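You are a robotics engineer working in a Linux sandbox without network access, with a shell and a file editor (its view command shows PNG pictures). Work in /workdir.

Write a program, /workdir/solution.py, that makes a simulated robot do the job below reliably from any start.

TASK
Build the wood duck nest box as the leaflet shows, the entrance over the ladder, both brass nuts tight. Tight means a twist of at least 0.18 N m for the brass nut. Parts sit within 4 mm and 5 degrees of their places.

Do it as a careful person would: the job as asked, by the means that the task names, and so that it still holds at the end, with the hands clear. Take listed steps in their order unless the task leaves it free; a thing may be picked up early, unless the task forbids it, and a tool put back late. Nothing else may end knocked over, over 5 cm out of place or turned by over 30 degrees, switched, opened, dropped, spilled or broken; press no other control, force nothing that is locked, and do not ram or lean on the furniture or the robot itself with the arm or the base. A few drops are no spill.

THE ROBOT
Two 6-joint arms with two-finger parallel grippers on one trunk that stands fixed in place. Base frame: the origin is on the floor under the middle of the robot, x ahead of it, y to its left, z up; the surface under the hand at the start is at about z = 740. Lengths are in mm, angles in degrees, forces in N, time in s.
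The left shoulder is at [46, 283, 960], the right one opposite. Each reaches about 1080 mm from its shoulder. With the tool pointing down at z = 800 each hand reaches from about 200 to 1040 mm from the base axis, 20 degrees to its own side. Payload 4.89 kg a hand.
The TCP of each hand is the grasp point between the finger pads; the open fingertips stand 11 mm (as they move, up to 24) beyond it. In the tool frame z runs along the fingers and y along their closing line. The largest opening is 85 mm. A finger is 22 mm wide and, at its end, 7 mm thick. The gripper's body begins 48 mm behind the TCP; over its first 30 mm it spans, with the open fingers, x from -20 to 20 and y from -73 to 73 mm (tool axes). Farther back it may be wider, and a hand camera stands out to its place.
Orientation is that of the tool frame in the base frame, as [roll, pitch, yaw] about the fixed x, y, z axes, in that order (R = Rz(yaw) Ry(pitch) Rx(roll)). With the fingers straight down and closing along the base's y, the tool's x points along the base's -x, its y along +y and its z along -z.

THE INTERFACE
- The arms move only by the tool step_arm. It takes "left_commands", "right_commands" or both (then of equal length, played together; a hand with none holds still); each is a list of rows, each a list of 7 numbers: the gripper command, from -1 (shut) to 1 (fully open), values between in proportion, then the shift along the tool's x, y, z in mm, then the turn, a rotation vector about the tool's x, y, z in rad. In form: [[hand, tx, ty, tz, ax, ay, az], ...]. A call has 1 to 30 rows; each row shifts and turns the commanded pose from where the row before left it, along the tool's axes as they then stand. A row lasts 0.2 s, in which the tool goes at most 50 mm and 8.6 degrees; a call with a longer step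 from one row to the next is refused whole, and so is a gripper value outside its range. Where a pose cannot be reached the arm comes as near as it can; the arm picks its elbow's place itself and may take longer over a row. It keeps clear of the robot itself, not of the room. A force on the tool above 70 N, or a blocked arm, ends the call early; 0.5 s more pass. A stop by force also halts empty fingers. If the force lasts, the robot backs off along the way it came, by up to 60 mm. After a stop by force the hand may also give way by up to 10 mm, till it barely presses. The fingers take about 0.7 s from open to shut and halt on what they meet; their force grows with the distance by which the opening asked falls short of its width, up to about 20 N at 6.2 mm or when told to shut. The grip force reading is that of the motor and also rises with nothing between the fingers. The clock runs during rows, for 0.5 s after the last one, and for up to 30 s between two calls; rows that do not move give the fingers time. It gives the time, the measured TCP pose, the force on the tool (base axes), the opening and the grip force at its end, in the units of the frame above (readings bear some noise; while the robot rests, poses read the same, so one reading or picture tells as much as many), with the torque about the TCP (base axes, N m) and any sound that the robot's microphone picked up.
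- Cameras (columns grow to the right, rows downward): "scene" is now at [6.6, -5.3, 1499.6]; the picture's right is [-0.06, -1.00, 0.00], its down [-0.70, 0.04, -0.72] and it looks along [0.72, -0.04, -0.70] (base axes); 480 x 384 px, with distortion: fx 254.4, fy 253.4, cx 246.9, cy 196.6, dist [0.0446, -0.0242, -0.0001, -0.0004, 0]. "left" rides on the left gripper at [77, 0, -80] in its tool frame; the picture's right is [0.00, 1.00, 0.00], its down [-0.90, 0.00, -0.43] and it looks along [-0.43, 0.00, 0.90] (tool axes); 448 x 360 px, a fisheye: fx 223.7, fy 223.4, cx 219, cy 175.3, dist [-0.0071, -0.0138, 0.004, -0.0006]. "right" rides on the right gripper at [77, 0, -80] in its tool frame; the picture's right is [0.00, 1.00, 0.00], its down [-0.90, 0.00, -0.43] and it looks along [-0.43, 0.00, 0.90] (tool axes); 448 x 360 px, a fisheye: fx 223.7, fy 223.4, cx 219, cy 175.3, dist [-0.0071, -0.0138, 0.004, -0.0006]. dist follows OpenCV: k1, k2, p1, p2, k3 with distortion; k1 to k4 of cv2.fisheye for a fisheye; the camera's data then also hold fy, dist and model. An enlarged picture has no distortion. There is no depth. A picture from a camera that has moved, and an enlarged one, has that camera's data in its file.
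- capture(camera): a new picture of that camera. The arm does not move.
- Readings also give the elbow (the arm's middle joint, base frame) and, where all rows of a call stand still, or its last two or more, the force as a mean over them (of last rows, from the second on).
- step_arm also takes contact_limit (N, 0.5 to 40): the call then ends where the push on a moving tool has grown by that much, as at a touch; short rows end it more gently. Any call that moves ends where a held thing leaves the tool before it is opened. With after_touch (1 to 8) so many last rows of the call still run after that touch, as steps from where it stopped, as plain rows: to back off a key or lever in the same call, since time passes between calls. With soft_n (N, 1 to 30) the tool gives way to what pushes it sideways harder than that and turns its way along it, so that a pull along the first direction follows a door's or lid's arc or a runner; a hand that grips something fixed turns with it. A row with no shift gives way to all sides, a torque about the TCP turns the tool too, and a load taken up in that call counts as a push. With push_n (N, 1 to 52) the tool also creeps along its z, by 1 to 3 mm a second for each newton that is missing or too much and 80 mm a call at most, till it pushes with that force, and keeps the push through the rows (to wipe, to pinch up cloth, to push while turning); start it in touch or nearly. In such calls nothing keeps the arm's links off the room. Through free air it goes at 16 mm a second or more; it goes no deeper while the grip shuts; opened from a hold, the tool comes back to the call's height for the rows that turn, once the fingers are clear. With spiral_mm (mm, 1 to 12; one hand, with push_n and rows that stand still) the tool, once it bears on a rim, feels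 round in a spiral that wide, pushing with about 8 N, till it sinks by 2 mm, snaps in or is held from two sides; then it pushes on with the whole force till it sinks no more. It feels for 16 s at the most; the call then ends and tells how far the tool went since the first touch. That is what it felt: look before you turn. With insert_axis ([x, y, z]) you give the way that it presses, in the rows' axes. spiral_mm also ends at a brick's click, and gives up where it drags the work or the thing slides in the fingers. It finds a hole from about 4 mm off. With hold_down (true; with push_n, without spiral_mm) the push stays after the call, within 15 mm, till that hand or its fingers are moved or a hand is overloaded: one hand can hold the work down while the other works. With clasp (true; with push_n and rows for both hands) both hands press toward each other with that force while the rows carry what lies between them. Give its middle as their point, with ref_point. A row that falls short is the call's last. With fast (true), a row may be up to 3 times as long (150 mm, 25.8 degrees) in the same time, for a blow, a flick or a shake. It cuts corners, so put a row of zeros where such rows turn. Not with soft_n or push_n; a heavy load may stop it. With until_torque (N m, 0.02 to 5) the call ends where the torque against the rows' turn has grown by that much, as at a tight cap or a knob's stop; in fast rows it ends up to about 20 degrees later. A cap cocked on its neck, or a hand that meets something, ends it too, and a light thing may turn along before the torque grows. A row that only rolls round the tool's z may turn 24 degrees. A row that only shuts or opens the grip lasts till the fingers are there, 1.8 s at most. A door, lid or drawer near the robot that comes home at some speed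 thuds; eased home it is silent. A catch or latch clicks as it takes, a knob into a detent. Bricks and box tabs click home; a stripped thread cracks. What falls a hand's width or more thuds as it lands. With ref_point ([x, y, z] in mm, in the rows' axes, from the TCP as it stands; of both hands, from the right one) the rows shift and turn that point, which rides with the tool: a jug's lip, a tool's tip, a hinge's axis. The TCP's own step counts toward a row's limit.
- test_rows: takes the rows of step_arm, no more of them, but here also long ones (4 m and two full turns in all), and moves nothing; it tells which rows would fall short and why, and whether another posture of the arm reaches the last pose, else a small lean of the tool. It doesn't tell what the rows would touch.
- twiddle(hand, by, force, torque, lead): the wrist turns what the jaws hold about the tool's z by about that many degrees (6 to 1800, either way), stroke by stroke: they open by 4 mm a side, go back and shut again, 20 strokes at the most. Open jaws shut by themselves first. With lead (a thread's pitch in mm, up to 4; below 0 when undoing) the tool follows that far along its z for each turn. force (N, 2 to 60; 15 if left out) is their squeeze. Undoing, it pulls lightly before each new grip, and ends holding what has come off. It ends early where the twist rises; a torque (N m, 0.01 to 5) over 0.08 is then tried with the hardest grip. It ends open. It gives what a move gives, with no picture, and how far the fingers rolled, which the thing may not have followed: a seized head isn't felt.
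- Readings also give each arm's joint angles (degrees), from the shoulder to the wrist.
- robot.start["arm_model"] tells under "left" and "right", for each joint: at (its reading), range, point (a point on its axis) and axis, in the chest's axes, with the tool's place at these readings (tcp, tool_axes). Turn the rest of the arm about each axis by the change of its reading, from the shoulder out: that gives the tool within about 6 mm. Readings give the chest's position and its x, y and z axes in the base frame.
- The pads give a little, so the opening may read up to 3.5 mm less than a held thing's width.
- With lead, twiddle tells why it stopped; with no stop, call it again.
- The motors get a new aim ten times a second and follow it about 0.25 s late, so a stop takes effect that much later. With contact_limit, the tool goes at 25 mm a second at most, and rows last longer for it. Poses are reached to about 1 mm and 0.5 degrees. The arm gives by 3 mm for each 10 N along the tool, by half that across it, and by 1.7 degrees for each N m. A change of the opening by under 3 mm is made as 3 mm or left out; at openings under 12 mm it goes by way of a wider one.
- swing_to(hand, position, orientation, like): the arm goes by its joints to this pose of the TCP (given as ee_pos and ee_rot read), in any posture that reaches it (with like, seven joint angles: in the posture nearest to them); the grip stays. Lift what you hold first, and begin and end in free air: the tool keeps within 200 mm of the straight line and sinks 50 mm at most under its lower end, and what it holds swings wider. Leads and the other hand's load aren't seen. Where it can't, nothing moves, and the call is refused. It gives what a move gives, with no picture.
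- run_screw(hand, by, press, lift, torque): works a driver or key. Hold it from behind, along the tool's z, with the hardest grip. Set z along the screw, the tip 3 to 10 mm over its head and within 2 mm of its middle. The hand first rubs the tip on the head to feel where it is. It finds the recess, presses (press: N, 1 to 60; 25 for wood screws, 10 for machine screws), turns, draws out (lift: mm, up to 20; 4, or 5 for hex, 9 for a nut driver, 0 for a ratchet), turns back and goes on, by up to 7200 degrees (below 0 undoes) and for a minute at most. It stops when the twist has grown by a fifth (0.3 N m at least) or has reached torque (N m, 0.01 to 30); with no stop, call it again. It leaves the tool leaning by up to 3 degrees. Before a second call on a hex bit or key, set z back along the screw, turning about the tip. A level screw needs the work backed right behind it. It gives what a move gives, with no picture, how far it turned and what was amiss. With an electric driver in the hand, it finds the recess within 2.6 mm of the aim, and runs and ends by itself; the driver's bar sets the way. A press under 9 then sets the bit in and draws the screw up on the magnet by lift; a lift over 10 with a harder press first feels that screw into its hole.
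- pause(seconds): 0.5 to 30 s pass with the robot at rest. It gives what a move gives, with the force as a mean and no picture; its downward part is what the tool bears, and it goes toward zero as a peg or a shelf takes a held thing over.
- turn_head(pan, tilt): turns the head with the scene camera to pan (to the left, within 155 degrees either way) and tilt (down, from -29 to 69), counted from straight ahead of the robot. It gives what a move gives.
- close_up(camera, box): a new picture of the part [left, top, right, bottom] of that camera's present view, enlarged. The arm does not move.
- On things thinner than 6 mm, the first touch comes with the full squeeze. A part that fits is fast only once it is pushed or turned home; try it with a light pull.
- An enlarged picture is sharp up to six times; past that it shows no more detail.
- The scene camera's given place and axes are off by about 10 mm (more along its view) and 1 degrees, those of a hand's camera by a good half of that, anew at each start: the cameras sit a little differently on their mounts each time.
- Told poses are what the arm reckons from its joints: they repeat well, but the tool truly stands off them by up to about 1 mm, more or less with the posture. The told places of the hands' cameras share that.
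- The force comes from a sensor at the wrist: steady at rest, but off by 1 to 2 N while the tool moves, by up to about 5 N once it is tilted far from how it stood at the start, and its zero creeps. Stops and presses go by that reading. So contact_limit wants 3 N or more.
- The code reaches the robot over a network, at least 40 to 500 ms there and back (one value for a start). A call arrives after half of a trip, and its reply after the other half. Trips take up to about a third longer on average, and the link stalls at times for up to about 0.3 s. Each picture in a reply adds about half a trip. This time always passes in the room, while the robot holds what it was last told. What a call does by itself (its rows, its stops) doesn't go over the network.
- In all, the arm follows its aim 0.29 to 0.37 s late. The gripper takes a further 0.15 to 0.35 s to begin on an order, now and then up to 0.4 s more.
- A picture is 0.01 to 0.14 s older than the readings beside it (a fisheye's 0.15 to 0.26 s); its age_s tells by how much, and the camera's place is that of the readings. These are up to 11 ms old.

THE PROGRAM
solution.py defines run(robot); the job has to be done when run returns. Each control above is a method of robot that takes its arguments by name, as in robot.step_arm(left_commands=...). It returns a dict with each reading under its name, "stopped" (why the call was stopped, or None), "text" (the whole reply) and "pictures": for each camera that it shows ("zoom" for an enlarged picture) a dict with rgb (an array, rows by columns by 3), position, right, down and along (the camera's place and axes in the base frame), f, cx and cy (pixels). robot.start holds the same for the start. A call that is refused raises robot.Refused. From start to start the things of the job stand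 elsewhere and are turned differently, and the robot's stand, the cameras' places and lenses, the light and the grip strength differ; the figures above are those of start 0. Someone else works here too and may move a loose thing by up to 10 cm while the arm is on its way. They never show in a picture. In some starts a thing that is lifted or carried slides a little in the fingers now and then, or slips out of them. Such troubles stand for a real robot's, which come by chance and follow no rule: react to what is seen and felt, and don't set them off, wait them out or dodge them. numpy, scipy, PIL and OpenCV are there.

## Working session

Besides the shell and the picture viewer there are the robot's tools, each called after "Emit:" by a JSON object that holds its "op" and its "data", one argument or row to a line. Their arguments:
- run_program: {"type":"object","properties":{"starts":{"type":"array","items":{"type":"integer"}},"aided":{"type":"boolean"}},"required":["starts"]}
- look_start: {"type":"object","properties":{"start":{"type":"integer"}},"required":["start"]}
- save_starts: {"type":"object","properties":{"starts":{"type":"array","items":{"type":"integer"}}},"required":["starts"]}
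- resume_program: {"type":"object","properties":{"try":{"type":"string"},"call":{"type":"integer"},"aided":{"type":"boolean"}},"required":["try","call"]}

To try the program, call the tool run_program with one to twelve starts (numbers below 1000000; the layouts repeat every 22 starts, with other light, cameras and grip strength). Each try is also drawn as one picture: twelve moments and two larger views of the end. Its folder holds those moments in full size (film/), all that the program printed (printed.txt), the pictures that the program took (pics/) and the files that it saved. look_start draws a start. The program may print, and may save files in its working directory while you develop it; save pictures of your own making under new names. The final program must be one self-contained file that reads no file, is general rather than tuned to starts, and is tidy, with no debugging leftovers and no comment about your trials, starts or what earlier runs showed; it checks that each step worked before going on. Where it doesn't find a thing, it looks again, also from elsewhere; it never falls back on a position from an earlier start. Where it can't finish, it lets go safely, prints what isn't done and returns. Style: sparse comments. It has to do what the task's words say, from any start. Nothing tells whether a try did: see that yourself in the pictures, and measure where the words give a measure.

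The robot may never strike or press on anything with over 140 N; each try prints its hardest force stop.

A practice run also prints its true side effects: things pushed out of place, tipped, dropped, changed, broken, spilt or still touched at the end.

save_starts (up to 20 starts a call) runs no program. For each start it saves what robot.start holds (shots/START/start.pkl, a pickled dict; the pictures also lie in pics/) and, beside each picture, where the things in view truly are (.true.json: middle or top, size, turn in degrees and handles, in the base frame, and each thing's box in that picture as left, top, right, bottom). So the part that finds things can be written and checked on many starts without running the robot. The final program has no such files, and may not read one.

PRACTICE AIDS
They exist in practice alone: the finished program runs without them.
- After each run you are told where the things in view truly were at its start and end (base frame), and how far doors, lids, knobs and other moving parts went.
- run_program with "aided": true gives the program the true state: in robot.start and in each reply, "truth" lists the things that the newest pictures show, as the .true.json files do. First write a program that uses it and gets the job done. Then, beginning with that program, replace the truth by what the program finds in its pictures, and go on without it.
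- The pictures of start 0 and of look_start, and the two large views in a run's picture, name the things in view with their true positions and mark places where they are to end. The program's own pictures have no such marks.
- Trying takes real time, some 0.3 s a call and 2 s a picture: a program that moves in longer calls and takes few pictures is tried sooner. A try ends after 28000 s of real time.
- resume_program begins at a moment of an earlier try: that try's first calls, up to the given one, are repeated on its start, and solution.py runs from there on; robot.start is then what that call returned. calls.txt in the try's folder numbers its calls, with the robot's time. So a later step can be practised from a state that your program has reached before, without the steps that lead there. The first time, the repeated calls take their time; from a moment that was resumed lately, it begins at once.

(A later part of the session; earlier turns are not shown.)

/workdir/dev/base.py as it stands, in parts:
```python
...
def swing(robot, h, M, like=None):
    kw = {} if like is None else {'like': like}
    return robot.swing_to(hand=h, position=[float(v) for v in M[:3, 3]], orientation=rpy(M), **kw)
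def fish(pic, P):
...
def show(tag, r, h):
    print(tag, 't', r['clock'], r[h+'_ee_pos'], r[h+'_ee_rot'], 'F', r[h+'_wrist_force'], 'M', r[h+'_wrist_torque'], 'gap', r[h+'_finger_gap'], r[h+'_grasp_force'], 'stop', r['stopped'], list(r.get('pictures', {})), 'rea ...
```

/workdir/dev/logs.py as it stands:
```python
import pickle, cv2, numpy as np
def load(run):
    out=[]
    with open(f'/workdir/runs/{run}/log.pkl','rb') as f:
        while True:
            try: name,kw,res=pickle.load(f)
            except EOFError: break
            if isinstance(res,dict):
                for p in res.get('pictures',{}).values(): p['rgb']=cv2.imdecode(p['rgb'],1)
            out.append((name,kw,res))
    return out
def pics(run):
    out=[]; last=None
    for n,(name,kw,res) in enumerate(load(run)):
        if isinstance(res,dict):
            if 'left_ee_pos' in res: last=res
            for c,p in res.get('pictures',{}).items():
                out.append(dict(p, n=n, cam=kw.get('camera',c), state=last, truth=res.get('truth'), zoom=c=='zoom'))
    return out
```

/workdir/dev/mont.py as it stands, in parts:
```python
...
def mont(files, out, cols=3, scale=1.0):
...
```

View /workdir/dev/v/a.png

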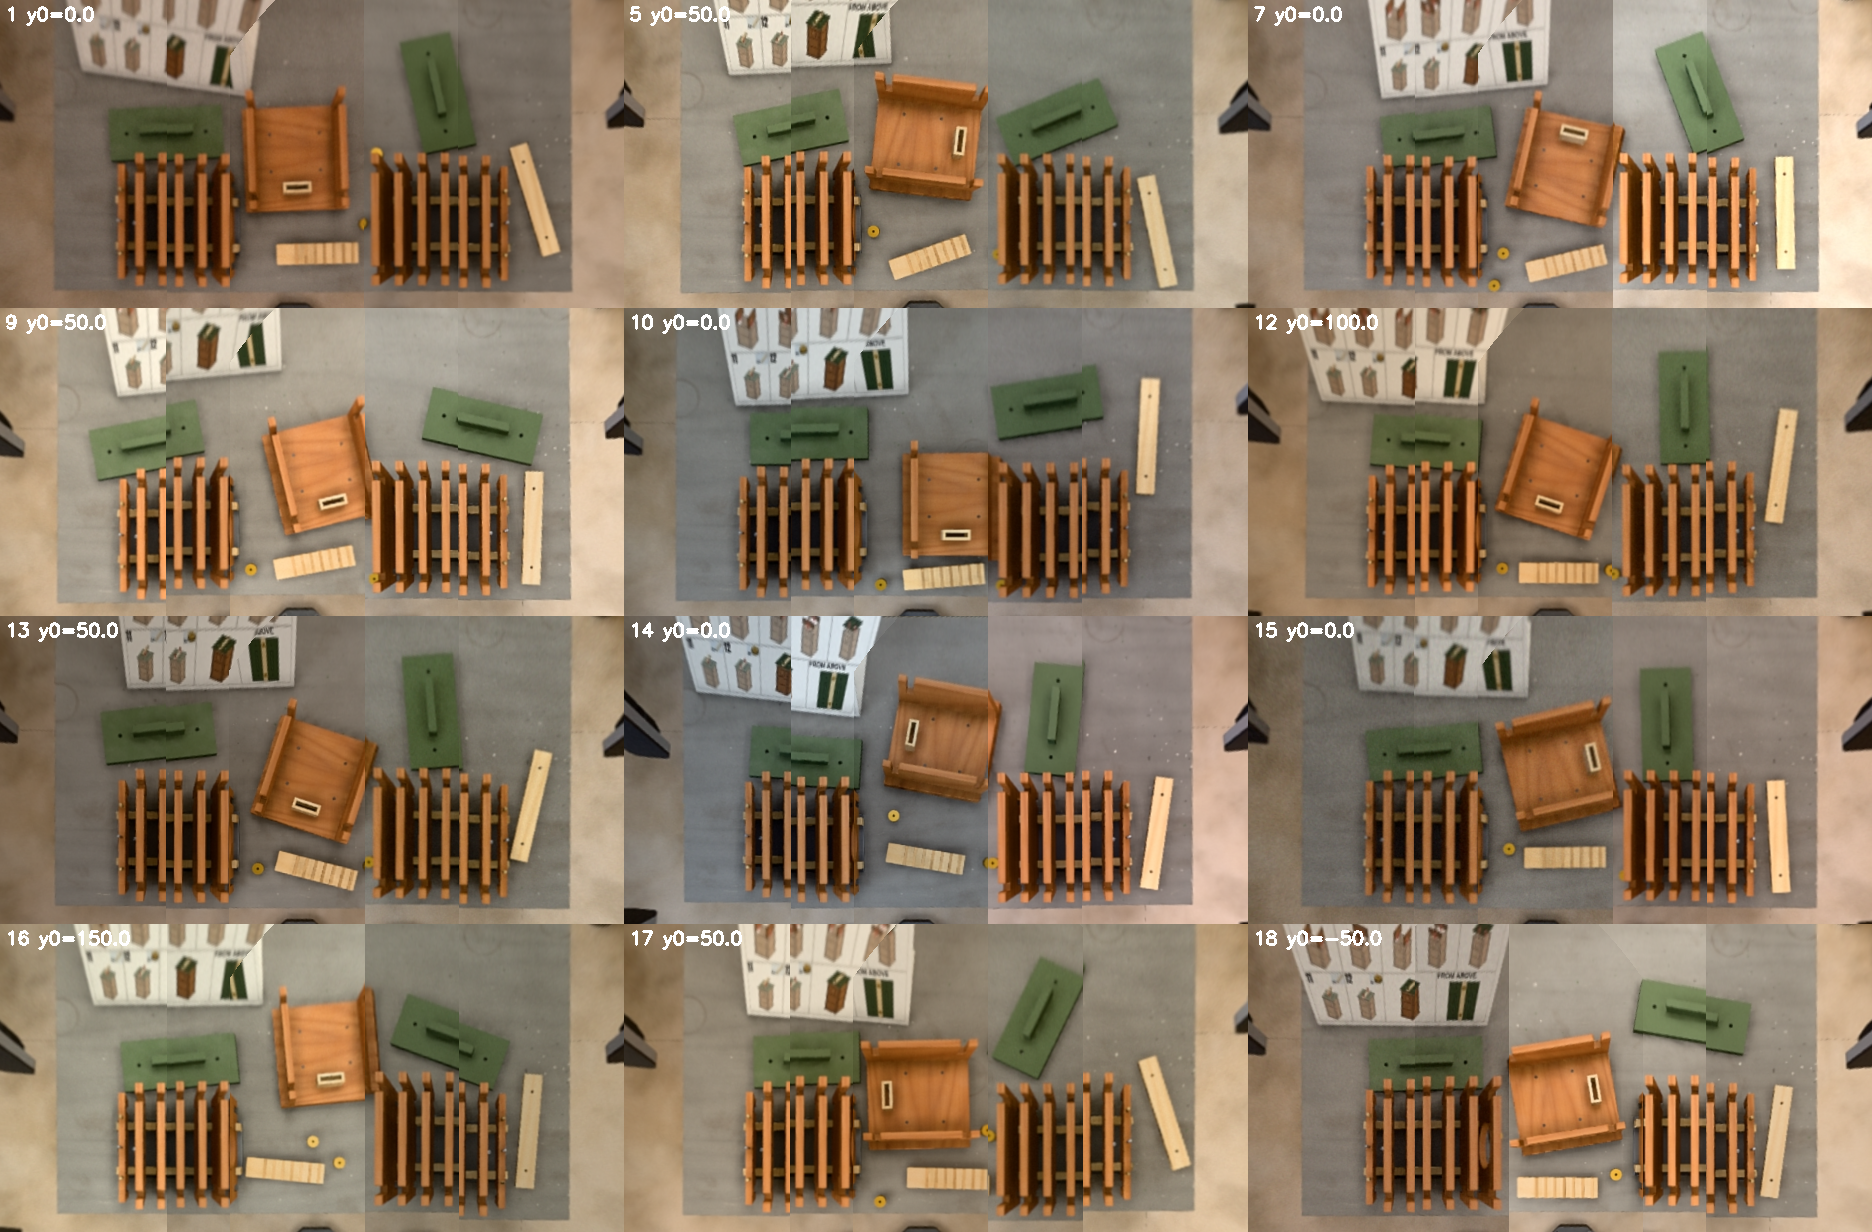

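```bash
mkdir -p /workdir/src; cd /workdir; cat > src/a_geometry.py <<'E'
"""Builds the wood duck nest box: ladder, twelve walls, two top boards, roof, batten and nuts."""
import itertools
import math

import cv2
import numpy as np
from scipy.spatial.transform import Rotation

cv2.setNumThreads(1)

HANDS = ("left", "right")
SIDE = {"left": 1, "right": -1}
TABLE = 740.0
UP = np.array([0.0, 0.0, 1.0])


class Failed(Exception):
    """A step did not work."""


# ---------------------------------------------------------------- frames

def frame(R=None, p=(0, 0, 0)):
    M = np.eye(4)
    if R is not None:
        M[:3, :3] = R
    M[:3, 3] = p
    return M


def shift(x=0.0, y=0.0, z=0.0):
    return frame(None, (x, y, z))


def rot(axis, degrees):
    return frame(Rotation.from_euler(axis, degrees, degrees=True).as_matrix())


def flat(x, y, z, yaw):
    return shift(x, y, z) @ rot("z", yaw)


def inv(M):
    return frame(M[:3, :3].T, -M[:3, :3].T @ M[:3, 3])


def apply(M, P):
    return np.asarray(P, float) @ M[:3, :3].T + M[:3, 3]


def unit(v):
    v = np.asarray(v, float)
    return v / np.maximum(np.linalg.norm(v, axis=-1, keepdims=True), 1e-9)


def twist(v):
    return frame(Rotation.from_rotvec(np.radians(v[3:])).as_matrix(), v[:3])


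def untwist(M):
    return np.r_[M[:3, 3], np.degrees(Rotation.from_matrix(M[:3, :3]).as_rotvec())]


def apart(A, B):
    v = untwist(inv(A) @ B)
    return float(np.linalg.norm(v[:3])), float(np.linalg.norm(v[3:]))


def yaw_of(M):
    return math.degrees(math.atan2(M[1, 0], M[0, 0]))


def wrap(angle, period=360.0):
    return (angle + period / 2) % period - period / 2


DOWN = frame(np.diag([-1.0, 1.0, -1.0]))
CAMERA = shift(77, 0, -80) @ rot("y", -25.48) @ rot("z", 90)

E
cat > src/b_shapes.py <<'E'

# ---------------------------------------------------------------- shapes of the kit

LENGTH, THICK, HEIGHT = 250.0, 15.0, 110.0
WALL = 97.5
NOTCH, CHAMFER = 9.0, 3.0
PLATE = 19.0
PITCH, RACK_BASE = 44.0, 9.0


class Shape:
    """Edges to look for in pictures, and boxes that hide things and can be run into."""

    def __init__(self, edges=(), boxes=()):
        self.edges = np.array(edges, float).reshape(-1, 2, 3)
        self.boxes = np.array(boxes, float).reshape(-1, 2, 3)

    def __add__(self, other):
        return Shape(np.r_[self.edges, other.edges], np.r_[self.boxes, other.boxes])

    def at(self, M):
        return Shape(apply(M, self.edges), np.sort(apply(M, self.boxes), axis=1))


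def loop(points):
    return [(points[i - 1], points[i]) for i in range(len(points))]


def rectangle(x, y, z):
    return Shape(loop([(-x, -y, z), (x, -y, z), (x, y, z), (-x, y, z)]))


def ellipse(x, y, z, rx, ry=None, n=16):
    t = np.arange(n) * 2 * np.pi / n
    grow = 2 / (1 + math.cos(np.pi / n))
    return Shape(loop(np.c_[x + grow * rx * np.cos(t), y + grow * (ry or rx) * np.sin(t), np.full(n, z)]))


def solid(x, y, z0, z1):
    return Shape(boxes=[((-x, -y, z0), (x, y, z1))])


def block(x, y, z0, z1):
    posts = [((a, b, z0), (a, b, z1)) for a in (-x, x) for b in (-y, y)]
    return rectangle(x, y, z0) + rectangle(x, y, z1) + Shape(posts) + solid(x, y, z0, z1)


def board(height, below, above):
    end, t, deep = LENGTH / 2, THICK / 2, HEIGHT / 4
    a, b = WALL - NOTCH, WALL + NOTCH

    def rim(z, inward, notched):
        if not notched:
            return [(end, z)]
        c, d = z + inward * CHAMFER, z + inward * deep
        return [(a - CHAMFER, z), (a, c), (a, d), (b, d), (b, c), (b + CHAMFER, z), (end, z)]

    half = rim(0, 1, below) + rim(height, -1, above)[::-1]
    outline = half + [(-x, z) for x, z in half[::-1]]
    edges = [e for y in (-t, t) for e in loop([(x, y, z) for x, z in outline])]
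    edges += [((x, -t, z), (x, t, z)) for x, z in outline if abs(x) in (a, b, end)]
    boxes = [((-a, -t, 0), (a, t, height)), ((b, -t, 0), (end, t, height)), ((-end, -t, 0), (-b, t, height)),
             ((-end, -t, deep * below), (end, t, height - deep * above))]
    return Shape(edges, boxes)


def gripper_shape(gap):
    g, tip = gap / 2, fingertip(gap)
    finger = [((-12.5, g - 1, tip - 40), (12.5, g + 9, tip + 1.5)), ((-15, g, tip - 50), (15, g + 16, tip - 14)),
              ((-21, g, tip - 64), (21, g + 33, tip - 33)), ((-22, 0, -100), (22, max(g + 33, 63), tip - 52))]
    finger = Shape(boxes=finger)
    return finger + finger.at(rot("z", 180)) + solid(39, 39, -140, -66)


def fingertip(gap):
    return math.sqrt(57.5 ** 2 - (gap / 2 - 5.7) ** 2) - 33


WALL_BOARD = board(HEIGHT, True, True)
TOP_BOARD = board(HEIGHT / 2, True, False)


class Body:
    def __init__(self, name, shape, pose):
        self.name, self.shape, self.pose = name, shape, pose

E
cat > src/c_vision.py <<'E'

# ---------------------------------------------------------------- pictures and model fitting

class View:
    """A picture with its camera; mounts holds each camera's estimated mounting error."""

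    def __init__(self, picture, camera, mounts, gap=85.0):
        self.camera, self.mounts, self.rgb = camera, mounts, picture["rgb"]
        self.model = picture.get("model", "pinhole")
        self.dist = picture.get("dist")
        self.focal = np.array([picture["f"], picture.get("fy", picture["f"])])
        self.centre = np.array([picture["cx"], picture["cy"]])
        axes = np.array([picture["right"], picture["down"], picture["along"]]).T
        self.told = frame(Rotation.from_matrix(axes).as_matrix(), picture["position"])
        self.tool = self.told @ inv(CAMERA)
        self.own = [] if camera == "scene" else [Body("gripper", gripper_shape(gap), self.tool)]

    @property
    def pose(self):
        return self.told @ self.mounts[self.camera]

    def pixels(self, P):
        k = self.dist
        if self.model == "fisheye":
            r = np.maximum(np.hypot(P[..., 0], P[..., 1]), 1e-6)
            t = np.arctan2(r, P[..., 2])
            u = t * t
            scale = t * (1 + u * (k[0] + u * (k[1] + u * (k[2] + u * k[3])))) / r
            return self.centre + self.focal * P[..., :2] * np.where(t < 1.4, scale, 1e3)[..., None]
        xy = P[..., :2] / np.maximum(P[..., 2:], 1e-3)
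        if self.model == "radial":
            u = np.minimum((xy ** 2).sum(-1, keepdims=True), 2.0)
            x, y = xy[..., :1], xy[..., 1:]
            xy = xy * (1 + u * (k[0] + u * (k[1] + u * k[4]))) + np.concatenate(
                [2 * k[2] * x * y + k[3] * (u + 2 * x * x), k[2] * (u + 2 * y * y) + 2 * k[3] * x * y], -1)
        return self.centre + self.focal * xy

    def project(self, P):
        return self.pixels(apply(inv(self.pose), P))

    def inside(self, uv, margin=3):
        h, w = self.rgb.shape[:2]
        ok = (uv >= margin).all(-1) & (uv[..., 0] < w - margin) & (uv[..., 1] < h - margin)
        if self.model == "fisheye":
            ok &= np.linalg.norm(uv - self.centre, axis=-1) < 216 - margin
        return ok

    def hidden(self, P, bodies, slack=0.7):
        """Which points have one of the bodies between them and the camera."""
        out = np.zeros(len(P), bool)
        for body in list(bodies) + self.own:
            back = inv(body.pose)
            start = apply(back, P)
            ray = apply(back, self.pose[:3, 3]) - start
            ray = 1 / np.where(np.abs(ray) < 1e-6, 1e-6, ray)
            for low, high in body.shape.boxes:
                a, b = (low + slack - start) * ray, (high - slack - start) * ray
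                enter, leave = np.minimum(a, b).max(1), np.maximum(a, b).min(1)
                out |= (enter < leave) & (leave > 0) & (enter < 1)
        return out

    def sample(self, uv):
        if not hasattr(self, "tones"):
            self.tones = cv2.GaussianBlur(np.log(self.rgb.astype(np.float32) + 25), (0, 0), 0.7)
        uv = uv.astype(np.float32)
        return cv2.remap(self.tones, uv[..., 0], uv[..., 1], cv2.INTER_LINEAR, borderMode=cv2.BORDER_REPLICATE)


def edge_points(view, body, others, spacing=6.0):
    """Points on the body's edges that the view should show, with the edges' directions (body axes)."""
    edges = body.shape.edges
    size = np.linalg.norm(edges[:, 1] - edges[:, 0], axis=1)
    fine = np.maximum(1, np.round(size / 1.2)).astype(int)
    which = np.repeat(np.arange(len(edges)), fine)
    part = (np.arange(len(which)) - np.repeat(np.cumsum(fine) - fine, fine) + 0.5) / fine[which]
    step = (edges[:, 1] - edges[:, 0])[which]
    P = edges[which, 0] + part[:, None] * step
    uv = view.project(apply(body.pose, P))
    run = np.linalg.norm(view.project(apply(body.pose, P + step / fine[which, None])) - uv, axis=1)
    run = np.where(view.inside(uv, 5), np.minimum(run, spacing), 0)
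    clear = (np.minimum(part, 1 - part) * size[which] > 1.2) | (size[which] < 6.5)
    keep = (np.diff(np.floor(np.cumsum(run) / spacing), prepend=0) > 0) & clear
    P, step = P[keep], step[keep]
    seen = ~view.hidden(apply(body.pose, P), [body] + [b for b in others if b is not body])
    return P[seen], unit(step[seen])


def edge_geometry(view, pose, P, D):
    """Pixels, image normals and the gradient of the offset along the normal (camera axes)."""
    M = inv(view.pose) @ pose
    Q = apply(M, P)
    uv = view.pixels(Q)
    J = np.stack([(view.pixels(Q + 0.1 * e) - uv) * 10 for e in np.eye(3)], -1)
    along = unit(np.einsum("nij,nj->ni", J, D @ M[:3, :3].T))
    normal = np.c_[-along[:, 1], along[:, 0]]
    return M, Q, uv, normal, np.einsum("ni,nij->nj", normal, J)


def edge_search(view, uv, normal, reach):
    """Offset (pixels) and strength of the likeliest colour step along each normal."""
    n = int(min(reach.max(), 45)) + 2
    s = np.arange(-n, n + 1.0)
    line = uv[:, None] + s[:, None] * normal[:, None]
    along = np.c_[normal[:, 1], -normal[:, 0]][:, None]
    tones = sum(view.sample(line + k * along) for k in (-2, 0, 2)) / 3
    slope = np.linalg.norm(tones[:, 2:] - tones[:, :-2], axis=2)
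    left, mid, right = slope[:, :-2], slope[:, 1:-1], slope[:, 2:]
    s = s[2:-2]
    worth = np.sqrt(np.minimum(mid, 0.5)) * np.exp(-(s / reach[:, None]) ** 2)
    worth *= (mid >= left) & (mid > right) & (np.abs(s) <= reach[:, None])
    rows, best = np.arange(len(uv)), worth.argmax(1)
    left, mid, right = left[rows, best], mid[rows, best], right[rows, best]
    offset = s[best] + np.clip(0.5 * (right - left) / np.maximum(2 * mid - left - right, 1e-6), -0.5, 0.5)
    return offset, np.where(worth[rows, best] > 0, mid, 0)


def fit(views, loose, others=(), reach=6.0, cameras=None):
    """Moves bodies (and camera mounts) till their edges lie on those in the views.

    loose maps each body, cameras each camera, to its six prior spreads (mm, degrees; own axes).
    Returns for each body the share of its edge points that were found, and their number.
    """
    cameras = cameras or {}
    keys = list(loose) + list(cameras)
    spread = np.concatenate([np.maximum({**loose, **cameras}[k], 1e-4) for k in keys])
    mounts = views[0].mounts
    first = {k: k.pose for k in loose} | {k: mounts[k] for k in cameras}
    everything = list(loose) + [b for b in others if b not in loose]
    moved = np.zeros(len(spread))
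    reaches = [reach * 0.6 ** k for k in range(9) if reach * 0.6 ** k > 1.2] + [1.0, 1.0]
    for turn, span in enumerate(reaches):
        if turn in (0, len(reaches) - 2):
            points = [(v, b, *edge_points(v, b, everything)) for v in views for b in loose]
            points = [p for p in points if len(p[2])]
        matches = []
        for view, body, P, D in points:
            _, _, uv, normal, slope = edge_geometry(view, body.pose, P, D)
            window = np.maximum(span * np.linalg.norm(slope, axis=1), 2.5)
            offset, strength = edge_search(view, uv, normal, window)
            matches.append((uv + offset[:, None] * normal, np.clip((strength - 0.03) / 0.12, 0, 1), window))
        for softness in (0.5, 0.35, 0.25):
            H, b = np.diag(spread ** -2.0), -moved / spread ** 2
            found = {body: [0, 0] for body in loose}
            for (view, body, P, D), (target, trust, window) in zip(points, matches):
                M, Q, uv, normal, slope = edge_geometry(view, body.pose, P, D)
                error = ((target - uv) * normal).sum(1)
                weight = trust / (1 + (error / (softness * window)) ** 2) ** 2 / (0.6 * window) ** 2
                own = slope @ M[:3, :3]
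                J = np.zeros((len(P), len(spread)))
                k = 6 * keys.index(body)
                J[:, k:k + 6] = np.c_[own, np.radians(np.cross(P, own))]
                if view.camera in cameras:
                    k = 6 * keys.index(view.camera)
                    J[:, k:k + 6] = -np.c_[slope, np.radians(np.cross(Q, slope))]
                H += J.T @ (J * weight[:, None])
                b += J.T @ (weight * error)
                close = np.abs(error) < np.maximum(1.2, 0.6 * np.linalg.norm(slope, axis=1))
                found[body][0] += int((close & (trust > 0.25)).sum())
                found[body][1] += len(P)
            moved += np.linalg.solve(H, b)
            for k, key in enumerate(keys):
                pose = first[key] @ twist(moved[6 * k:6 * k + 6])
                if key in loose:
                    key.pose = pose
                else:
                    mounts[key] = pose
    return {body: (hits / max(count, 1), count) for body, (hits, count) in found.items()}

E
cat > dev/lib.py <<'E'
import sys, glob, pickle, time, json
sys.path.insert(0,'/workdir/dev')
from logs import *; from mont import mont
for _f in sorted(glob.glob('/workdir/src/[a-y]_*.py')): exec(compile(open(_f).read(),_f,'exec'))
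np.set_printoptions(precision=2,suppress=True,linewidth=170)
def mkviews(run, mounts=None):
    mounts = mounts or {c:np.eye(4) for c in ('left','right','scene')}
    V=[]
    for p in pics(run):
        v=View(p,p['cam'],mounts,p['state'].get(p['cam']+'_finger_gap',85)); v.n=p['n']; v.truth=p['truth']; v.state=p['state']; V.append(v)
    return V
def overlay(v, bodies, others=(), k=2):
    im=cv2.resize(v.rgb[...,::-1].copy(),None,fx=k,fy=k,interpolation=cv2.INTER_CUBIC)
    for b in bodies:
        P,D=edge_points(v,b,list(bodies)+list(others))
        if not len(P): continue
        _,_,uv,nrm,sl=edge_geometry(v,b.pose,P,D)
        off,st=edge_search(v,uv,nrm,np.full(len(P),3.))
        for p,o,s in zip(uv,off,st):
            cv2.circle(im,tuple(np.round(((p+.5)*k-.5)*8).astype(int)),9,(0,255,0) if abs(o)<1.2 and s>.06 else (255,0,255),-1,cv2.LINE_AA,3)
    return im
def rectify(v, M, W, H, s):
    a,b=np.meshgrid(np.arange(-W*s,W*s)/s,np.arange(-H*s,H*s)/s)
    uv=v.project(apply(M,np.stack([a,-b,a*0],-1))).astype('f4')
    o=cv2.remap(v.rgb[...,::-1].copy(),uv[...,0],uv[...,1],cv2.INTER_CUBIC)
    for k in range(-W//10*10,W+1,10): cv2.line(o,(int((k+W)*s),0),(int((k+W)*s),8 if k%50 else 20),(255,255,255))
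    for k in range(-H//10*10,H+1,10): cv2.line(o,(0,int((k+H)*s)),(8 if k%50 else 20,int((k+H)*s)),(255,255,255))
    return o
E
cat > dev/t_cal.py <<'E'
from lib import *
def rack(side):
    s=Shape()
    for k in range(7): s=s+(WALL_BOARD if k<6 else TOP_BOARD).at(shift(0,side*k*PITCH,RACK_BASE))
    return s
for run in ['006_start0','006_start2']+[f'007_start{s}' for s in (1,5,7,9,10,12,14,16,18)]:
  for mode in ('cam','tcp'):
    V=mkviews(run); y0=[t for t in V[0].truth if t['name']=='entrance board'][0]['centre'][1]-203
    if mode=='tcp':
        for v in V:
            if v.camera!='scene': v.told=frame(Rotation.from_euler('xyz',v.state[v.camera+'_ee_rot'],degrees=True).as_matrix(),v.state[v.camera+'_ee_pos'])@CAMERA
    out=[]; t=time.time()
    for h in HANDS:
        true=shift(740,y0+SIDE[h]*203,740); R=Body('rack',rack(SIDE[h]),true@shift(3,3,0))
        W=[v for v in V[3:] if v.camera==h and v.model=='pinhole'][-3:]
        fit(W,{R:[10,10,3,.01,.01,1]},reach=12,cameras={h:[4,4,4,.5,.5,.5]})
        q=fit(W,{R:[10,10,3,.01,.01,1]},reach=3,cameras={h:[4,4,4,.5,.5,.5]})
        out.append(f"{untwist(inv(true)@R.pose)[[0,1,2,5]]} {untwist(V[0].mounts[h])} {q[R][0]:.2f} {q[R][1]}")
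        if run=='006_start2' and mode=='cam' and h=='left': mont([overlay(v,[R]) for v in W[:2]],'/workdir/dev/v/a.png',2)
    print(run[4:],mode,' | '.join(out),'%.1fs'%(time.time()-t))
E
cd dev; python3 t_cal.py
```

```text
start0 cam [4.86 3.26 1.58 0.13] [-1.54 -2.52  3.3  -0.3   0.13 -0.48] 0.42 2784 | [4.91 8.66 4.17 0.38] [ 7.88  3.16 -0.79  0.05  0.5  -0.61] 0.67 2741 0.3s
start0 tcp [ 2.07  2.76  3.4  -1.08] [-1.11 -1.71  1.28 -0.25 -0.14  0.7 ] 0.44 2786 | [4.87 8.25 3.78 0.47] [ 8.31  2.77 -0.6   0.04  0.51 -0.84] 0.68 2753 0.3s
start2 cam [ 0.37  0.03 -1.6  -0.09] [-2.84 -2.14  7.93 -0.48 -0.57 -0.14] 0.93 2796 | [-0.6  -0.49 -0.08 -0.08] [ 1.05  3.1   2.38  0.35 -0.25  0.03] 0.93 2752 0.4s
start2 tcp [2.49 2.18 8.55 1.01] [-1.28  1.1  -1.98 -0.44 -0.19 -1.14] 0.75 2788 | [ 0.79 -0.35  0.86 -0.27] [ 1.48  3.48  1.33  0.33 -0.38  0.21] 0.93 2755 0.4s
start1 cam [ 0.78 -0.4   0.37  0.05] [ 2.94 -2.25  5.43  0.24 -0.13  0.  ] 0.88 2803 | [-0.15  0.15 -0.62 -0.19] [-1.06 -1.41  5.02  0.57 -0.01  0.39] 0.88 2785 0.4s
start1 tcp [ 0.33 -0.37  2.1   0.07] [ 2.74 -1.04  3.84  0.3  -0.12  0.06] 0.89 2779 | [-0.02  0.06  1.09 -0.01] [-0.82 -0.61  3.15  0.54  0.03  0.22] 0.87 2801 0.3s
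start5 cam [2.5  1.75 6.68 0.93] [ 3.59 -0.37  0.43 -0.49 -0.47 -0.92] 0.76 2792 | [ 0.85  0.01 -0.19 -0.09] [-1.68  1.25 -0.87  0.26  0.13  0.38] 0.88 2736 0.3s
start5 tcp [-0.65 -0.1  -2.22 -0.22] [ 2.46 -2.31  8.79 -0.44 -0.86  0.22] 0.93 2789 | [ 1.88 -0.67  0.87 -0.34] [-1.63  1.92 -2.17  0.21  0.02  0.6 ] 0.88 2745 0.3s
start7 cam [-0.28  0.5  -0.97  0.26] [ 3.43 -2.07 -0.33 -0.21 -0.07 -0.17] 0.92 2771 | [-0.36 -0.01 -1.86  0.02] [ 0.73 -5.79 -0.83 -0.2   0.19  0.07] 0.94 2813 0.3s
start7 tcp [-0.96  1.47 -1.58  0.16] [ 3.75 -2.38  0.23 -0.24 -0.14 -0.14] 0.91 2765 | [-0.19 -0.2  -2.59 -0.14] [ 1.05 -5.56 -0.19 -0.2   0.14  0.16] 0.94 2810 0.3s
start9 cam [ 0.01 -0.74 -0.88 -0.05] [-5.57 -1.19  1.47 -0.37 -0.63  0.  ] 0.93 2777 | [ 0.25 -0.22 -2.02 -0.08] [-1.29 -3.05  4.28  0.07  0.14  0.41] 0.93 2791 0.3s
start9 tcp [-0.3  -0.35 -1.34 -0.08] [-5.09 -1.43  1.56 -0.45 -0.67  0.03] 0.92 2775 | [ 0.05  0.57 -0.59  0.09] [-0.26 -2.64  2.62  0.06  0.09  0.1 ] 0.93 2791 0.3s
start10 cam [ 6.31  5.41  1.45 -0.18] [-0.44  5.15  1.2   0.9  -0.02  0.02] 0.63 2839 | [3.38 4.55 2.22 0.16] [-4.99  6.38  3.08  0.77  0.92  0.14] 0.37 2790 0.3s
start10 tcp [6.41 5.96 0.68 0.31] [-0.73  4.35  1.67  0.85  0.1  -0.36] 0.64 2834 | [-0.58  5.07  8.12  0.74] [-2.13 -2.61  4.51 -0.37  0.28 -0.84] 0.60 2895 0.3s
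start12 cam [ 1.33  0.2  -4.07  0.01] [ 2.43 -1.08  1.72 -0.46 -0.43 -0.66] 0.92 2760 | [-0.59 -0.47 -0.94 -0.16] [-4.97  0.79  4.79  0.18 -0.21  0.28] 0.89 2808 0.3s
start12 tcp [ 0.47 -0.32 -2.71 -0.14] [ 1.91 -0.29  0.2  -0.47 -0.43 -0.45] 0.92 2729 | [ 0.65 -0.99  2.24 -0.15] [-4.74  2.02  1.54  0.16 -0.23  0.22] 0.88 2793 0.3s
start14 cam [-0.16 -0.2  -3.44 -0.11] [ 2.24  6.44 -7.49  0.01  0.36  0.41] 0.94 2675 | [-0.42  0.63  0.16  0.01] [-0.92 -0.78 -1.4  -0.14 -0.52  0.18] 0.93 2719 0.3s
start14 tcp [-0.51  0.14 -3.79 -0.1 ] [ 2.42  6.15 -7.18  0.02  0.33  0.49] 0.93 2664 | [-0.29  0.49 -1.29  0.22] [-0.09 -0.61 -0.26 -0.07 -0.52 -0.05] 0.93 2716 0.3s
start16 cam [-1.37 -0.64 -2.79 -0.21] [-2.81  2.49 -8.75  0.27  0.06  0.45] 0.92 2682 | [ 2.9   4.41  1.82 -1.51] [ 4.11 -4.97  3.51 -0.2  -0.75  0.71] 0.36 2806 0.3s
start16 tcp [-0.2  -0.26 -2.11 -0.04] [-2.57  3.09 -9.49  0.29  0.12  0.4 ] 0.92 2689 | [ 2.27  4.61  1.88 -1.39] [ 4.19 -4.68  3.57 -0.2  -0.72  0.61] 0.36 2799 0.3s
start18 cam [-0.14 -0.29 -0.06  0.05] [-1.74 -0.27  7.65  0.54  0.07 -0.01] 0.93 2796 | [ 4.04 -0.1  -0.52  0.14] [ 0.32 -0.26  0.04 -0.07  0.21 -0.07] 0.59 2777 0.3s
start18 tcp [ 0.26 -0.14 -0.77 -0.09] [-2.1  -0.13  7.92  0.51  0.06  0.13] 0.92 2797 | [-0.44  0.28  1.67  0.06] [ 3.61  1.   -1.95  0.01  0.27  0.01] 0.93 2763 0.3s
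```

View /workdir/dev/v/a.png

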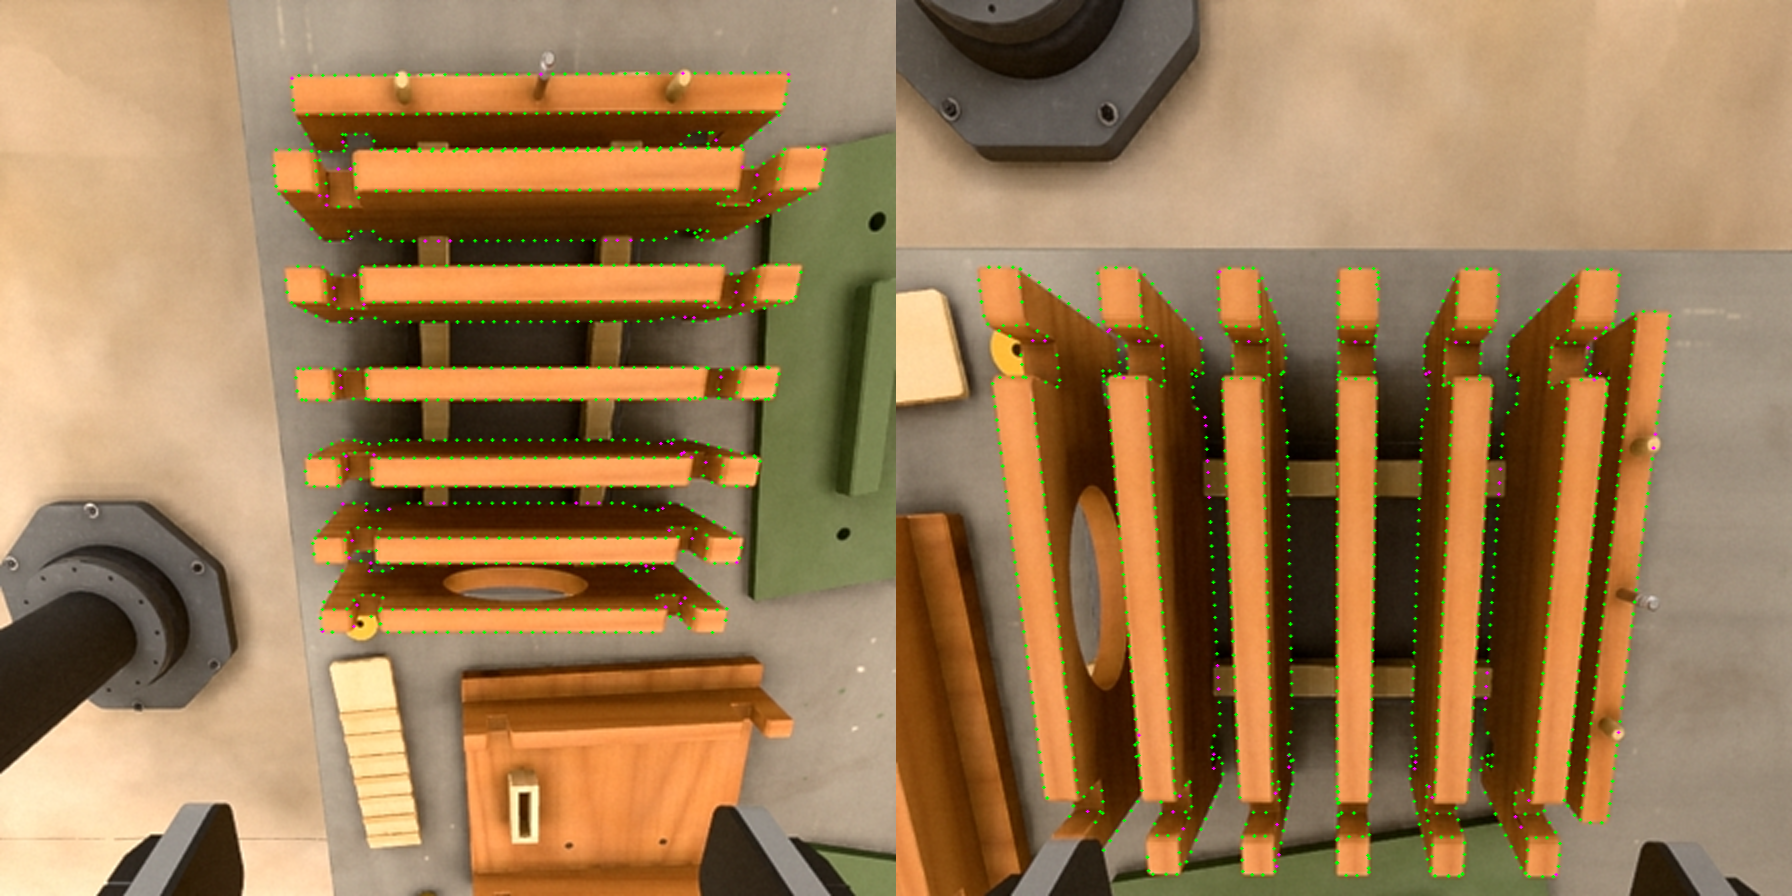

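```bash
cd /workdir; cat >> src/c_vision.py <<'E'

def steps(extent, step):
    n = int(extent / step + 0.5)
    return np.arange(-n, n + 1) * step


def sweep(view, body, others=(), **ranges):
    """Moves the body to the best of a grid of poses (x, y, z, roll, pitch, yaw; own axes)."""
    P, D = edge_points(view, body, others)
    if len(P) < 8:
        return 0.0
    P, D = P[::len(P) // 300 + 1], D[::len(P) // 300 + 1]
    x, y, z, roll, pitch, yaw = (ranges.get(k, [0.0]) for k in ("x", "y", "z", "roll", "pitch", "yaw"))
    moves = np.array(list(itertools.product(x, y, z)), float)
    grain = max([np.diff(v)[0] for v in (x, y, z) if len(v) > 1], default=1.0)
    slope = edge_geometry(view, body.pose, P, D)[4]
    blur = max(0.8, 0.45 * grain * np.median(np.linalg.norm(slope, axis=1)))
    gx, gy = (cv2.Sobel(view.tones, cv2.CV_32F, k, 1 - k, scale=0.25) for k in (1, 0))
    tensor = np.stack([(gx * gx).sum(2), (gx * gy).sum(2), (gy * gy).sum(2)], -1)
    size = np.sqrt(tensor[..., 0] + tensor[..., 2]) + 1e-6
    tensor = cv2.GaussianBlur(tensor * (np.clip((size - 0.04) / 0.25, 0, 1) / size ** 2)[..., None], (0, 0), blur)
    best, start = -1.0, body.pose
    for turn in itertools.product(roll, pitch, yaw):
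        turned = twist(np.r_[0, 0, 0, turn])
        n = edge_geometry(view, start @ turned, P, D)[3]
        form = np.c_[n[:, 0] ** 2, 2 * n[:, 0] * n[:, 1], n[:, 1] ** 2] * 1.3 - (0.3, 0, 0.3)
        for chunk in np.array_split(moves, len(moves) // 400 + 1):
            uv = view.project(apply(start, apply(turned, P) + chunk[:, None])).astype(np.float32)
            score = (cv2.remap(tensor, uv[..., 0], uv[..., 1], cv2.INTER_LINEAR) * form).sum(2).mean(1)
            if score.max() > best:
                best, body.pose = score.max(), start @ shift(*chunk[score.argmax()]) @ turned
    return float(best)

E
python3 - <<'E'
s=open('/workdir/src/c_vision.py').read()
s=s.replace('''        if not hasattr(self, "tones"):
            self.tones = cv2.GaussianBlur(np.log(self.rgb.astype(np.float32) + 25), (0, 0), 0.7)
''','')
s=s.replace('''    def sample(self, uv):''','''    @functools.cached_property
    def tones(self):
        return cv2.GaussianBlur(np.log(self.rgb.astype(np.float32) + 25), (0, 0), 0.7)

    def sample(self, uv):''')
s+='''
def calibrate(views, body, spread):
    """Finds the body in each view of one camera, and from the differences the camera's mount."""
    camera, mounts, start = views[0].camera, views[0].mounts, body.pose
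    seen = []
    for view in views:
        body.pose = start
        sweep(view, body, x=steps(24, 3), y=steps(21, 3), z=steps(7, 7))
        sweep(view, body, x=steps(3, 1.5), y=steps(3, 1.5), z=steps(6, 3), yaw=steps(1.6, 0.8))
        if fit([view], {body: [5, 5, 5, 1, 1, 1]}, reach=3.5)[body][0] > 0.7:
            seen.append((view, inv(view.pose) @ body.pose))
    if len(seen) < min(2, len(views)):
        raise Failed(f"the {camera} camera does not show the {body.name} clearly")
    mount_spread = [10, 10, 12, 1, 1, 1] if camera == "scene" else [4, 4, 5, 0.5, 0.5, 0.5]
    prior = np.maximum(np.r_[spread, mount_spread], 1e-3)

    def misfit(v):
        errors = [untwist(inv(start @ twist(v[:6])) @ view.told @ twist(v[6:]) @ local) for view, local in seen]
        return np.r_[(np.array(errors) / [1, 1, 1, 0.4, 0.4, 0.2]).ravel(), v / prior]

    v = least_squares(misfit, np.zeros(12), x_scale=prior).x
    body.pose, mounts[camera] = start @ twist(v[:6]), twist(v[6:])
    return [view for view, _ in seen], mount_spread

'''
open('/workdir/src/c_vision.py','w').write(s)
s=open('/workdir/src/a_geometry.py').read()
s=s.replace('import itertools','import functools\nimport itertools').replace('from scipy.spatial','from scipy.optimize import least_squares\nfrom scipy.spatial')
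open('/workdir/src/a_geometry.py','w').write(s)
E
cat > dev/t_cal.py <<'E'
from lib import *
def rack(side):
    s=Shape()
    for k in range(7): s=s+(WALL_BOARD if k<6 else TOP_BOARD).at(shift(0,side*k*PITCH,RACK_BASE))
    return s
MM={}
for run in ['006_start0','006_start2','006_start4']+[f'007_start{s}' for s in (1,5,7,9,10,12,13,14,15,16,17,18)]:
  for mode in ('cam',):
    V=mkviews(run); y0=[t for t in V[0].truth if t['name']=='entrance board'][0]['centre'][1]-203
    out=[]; t=time.time()
    for h in HANDS:
        true=shift(740,y0+SIDE[h]*203,740); R=Body('rack',rack(SIDE[h]),true@shift(3,3,0))
        W=[v for v in V[3:] if v.camera==h and v.model=='pinhole'][-3:]
        W,sp=calibrate(W,R,[10,10,.01,.01,.01,1])
        q=fit(W,{R:[10,10,.01,.01,.01,1]},reach=2.5,cameras={h:sp})
        out.append(f"{len(W)} {untwist(inv(true)@R.pose)[[0,1,5]]} {untwist(V[0].mounts[h])} {q[R][0]:.2f}")
    MM[run]=V[0].mounts
    print(run[4:],' | '.join(out),'%.1fs'%(time.time()-t))
pickle.dump(MM,open('mounts.pkl','wb'))
E
cd dev; python3 t_cal.py
python3 - <<'E'
from lib import *
MM=pickle.load(open('mounts.pkl','rb'))
ims=[]
for run in ['007_start1','007_start14']:
    V=mkviews(run,MM[run]); v=[v for v in V[3:] if v.camera=='left' and v.model=='fisheye'][-1]
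    g=42.6
    ims.append(rectify(v,v.tool@shift(11,0,-20)@frame(np.array([[0,1,0],[0,0,1],[1,0,0]]).T),80,50,5))
    ims.append(rectify(v,v.tool@shift(0,g,-10)@frame(np.array([[1,0,0],[0,0,1],[0,-1,0]]).T),40,50,5))
mont(ims,'v/a.png',2)
E
```

```text
start0 3 [ 0.6  -0.11  0.07] [ 6.61 -0.01  6.38 -0.25  0.17 -0.39] 0.94 | 3 [ 0.21  0.5  -0.12] [ 0.4   7.23  4.96 -0.14  0.31 -0.15] 0.93 0.7s
start2 3 [ 0.6   0.06 -0.04] [-2.9  -1.55  6.45 -0.49 -0.54 -0.18] 0.93 | 3 [-0.62 -0.48 -0.07] [ 1.04  3.11  2.3   0.35 -0.24  0.02] 0.93 0.7s
start4 3 [ 0.19 -0.16 -0.06] [ 6.15  4.84 -1.95 -0.43 -0.94 -0.62] 0.94 | 3 [ 0.07 -0.39  0.02] [ -4.12  -6.46 -11.56  -0.1    0.26  -0.32] 0.92 0.7s
start1 3 [ 0.77 -0.4   0.06] [ 2.97 -2.43  5.78  0.23 -0.13 -0.01] 0.88 | 3 [-0.15  0.16 -0.17] [-1.06 -1.19  4.44  0.56 -0.01  0.38] 0.89 0.7s
start5 3 [ 0.34 -0.42 -0.  ] [ 2.2  -1.68  7.08 -0.47 -0.74 -0.02] 0.93 | 3 [ 0.86  0.02 -0.07] [-1.68  1.41 -1.04  0.27  0.14  0.37] 0.88 0.7s
start7 3 [-0.21  0.5   0.27] [ 3.36 -1.76 -1.23 -0.23 -0.06 -0.17] 0.91 | 3 [-0.14 -0.04 -0.02] [ 0.81 -5.05 -2.54 -0.21  0.17  0.1 ] 0.94 0.7s
start9 3 [ 0.2  -0.72 -0.02] [-5.64 -0.85  0.67 -0.37 -0.61 -0.01] 0.92 | 3 [ 0.43 -0.22 -0.09] [-1.28 -2.25  2.45  0.06  0.14  0.42] 0.93 0.7s
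start10 3 [ 1.12 -0.17  0.15] [-6.16 -0.57  0.88  0.91  0.03 -0.27] 0.93 | 3 [-0.    0.39 -0.  ] [-6.34 -3.68 13.18 -0.64  0.02 -0.19] 0.89 0.7s
start12 3 [1.56 0.21 0.02] [ 2.32  0.55 -1.97 -0.47 -0.41 -0.67] 0.91 | 3 [-0.59 -0.46 -0.14] [-4.99  1.14  3.9   0.17 -0.2   0.26] 0.89 0.7s
start13 3 [-0.32  0.3  -0.21] [ 1.54 -2.66  4.29 -0.1   0.03  0.1 ] 0.93 | 3 [ 0.97 -0.74 -0.11] [ 0.91 -1.76 -1.72 -0.03  0.42 -0.25] 0.93 0.7s
start14 3 [ 0.18 -0.17 -0.06] [  2.12   7.71 -10.65  -0.02   0.4    0.38] 0.93 | 3 [-0.49  0.65  0.03] [-0.94 -0.88 -1.26 -0.14 -0.51  0.16] 0.93 0.8s
start15 3 [-1.21  0.15 -0.03] [ 0.39 -0.22  4.37  0.45  0.28 -0.26] 0.89 | 3 [-0.19 -1.29 -0.04] [-3.85  1.43  0.13 -0.06  0.56 -0.09] 0.91 0.8s
start16 3 [-0.99 -0.6  -0.14] [ -2.99   3.47 -11.34   0.24   0.11   0.39] 0.91 | 3 [ 0.18 -0.62 -0.07] [ 4.23 -0.6   9.33 -0.12  0.54 -0.16] 0.91 0.8s
start17 3 [ 0.52  0.04 -0.01] [-4.93  1.73  2.68 -0.5   0.22 -0.19] 0.91 | 3 [-0.52 -0.65 -0.09] [-7.38 -3.54  6.25 -0.03 -0.64 -0.13] 0.89 0.8s
start18 3 [-0.16 -0.29  0.04] [-1.73 -0.24  7.6   0.55  0.07  0.  ] 0.92 | 3 [-0.05  0.07  0.2 ] [ 3.37  0.37  0.07 -0.    0.34 -0.05] 0.93 0.8s
```

View /workdir/dev/v/a.png

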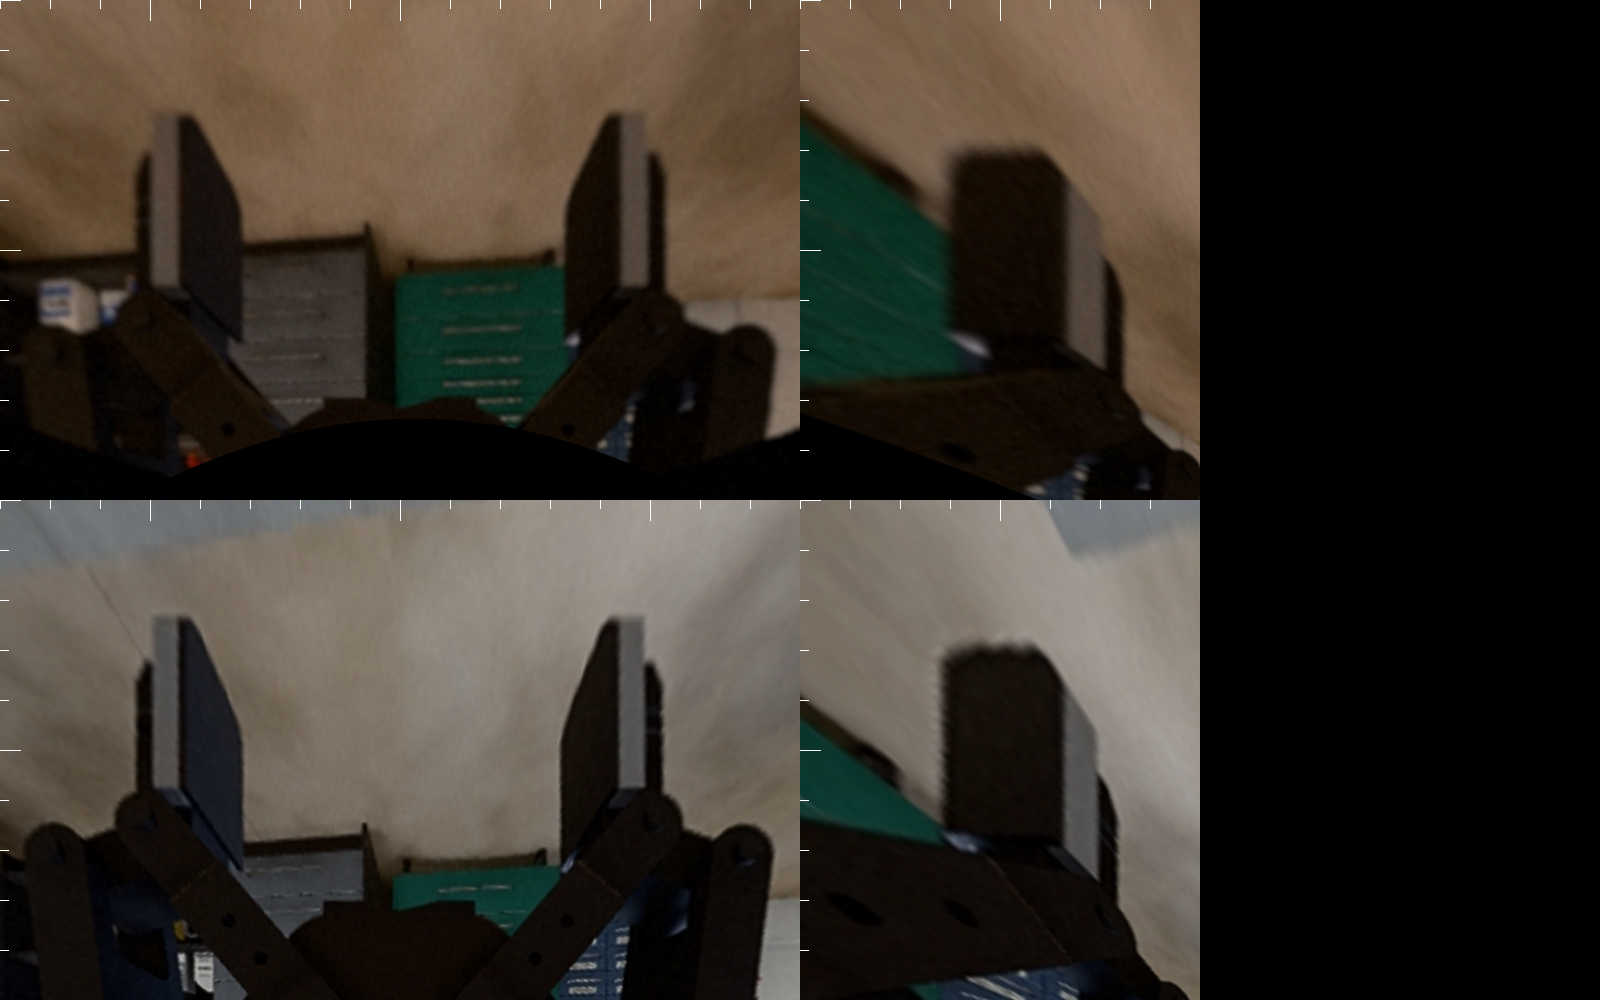

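```bash
cd /workdir/dev; python3 - <<'E'
from lib import *
MM=pickle.load(open('mounts.pkl','rb'))
m=MM['006_start0']
def V4(name,cam):
    j=json.load(open(f'/workdir/runs/004_start0/pics/{name}.json')); j['rgb']=cv2.imread(f'/workdir/runs/004_start0/pics/{name}.png')[...,::-1].copy()
    return View(j,cam,m)
F=flat(805,-7,740,-90)
ims=[rectify(V4('061_zoom','right'),F@shift(0,-60,19+25),50,40,6), rectify(V4('061_zoom','right'),F@shift(0,-60,19),50,40,6), rectify(V4('060_zoom','right'),F@shift(90,-90,74),50,40,6),
 rectify(V4('059_zoom','right'),flat(619,17,754,85)@shift(55,0,0),50,40,6), rectify(V4('058_zoom','right'),flat(619,17,758,85)@shift(-55,0,0),50,40,6), rectify(V4('060_zoom','right'),flat(735,-155,752,0),50,40,6)]
mont(ims,'v/a.png',3)
ims=[rectify(V4('018_left','left'),flat(956,392,752,92),160,80,3), rectify(V4('023_zoom','left'),flat(956,392,752,92),160,80,3)]
V=mkviews('006_start2',MM['006_start2'])
ims+=[rectify(V[13],flat(740,-455,748,-14),160,80,3), rectify(V[12],flat(945,480,752,100),160,80,3)]
print([(v.camera,v.model) for v in V[12:14]])
mont(ims,'v/b.png',2)
E
```

```text
[('right', 'pinhole'), ('scene', 'radial')]
```

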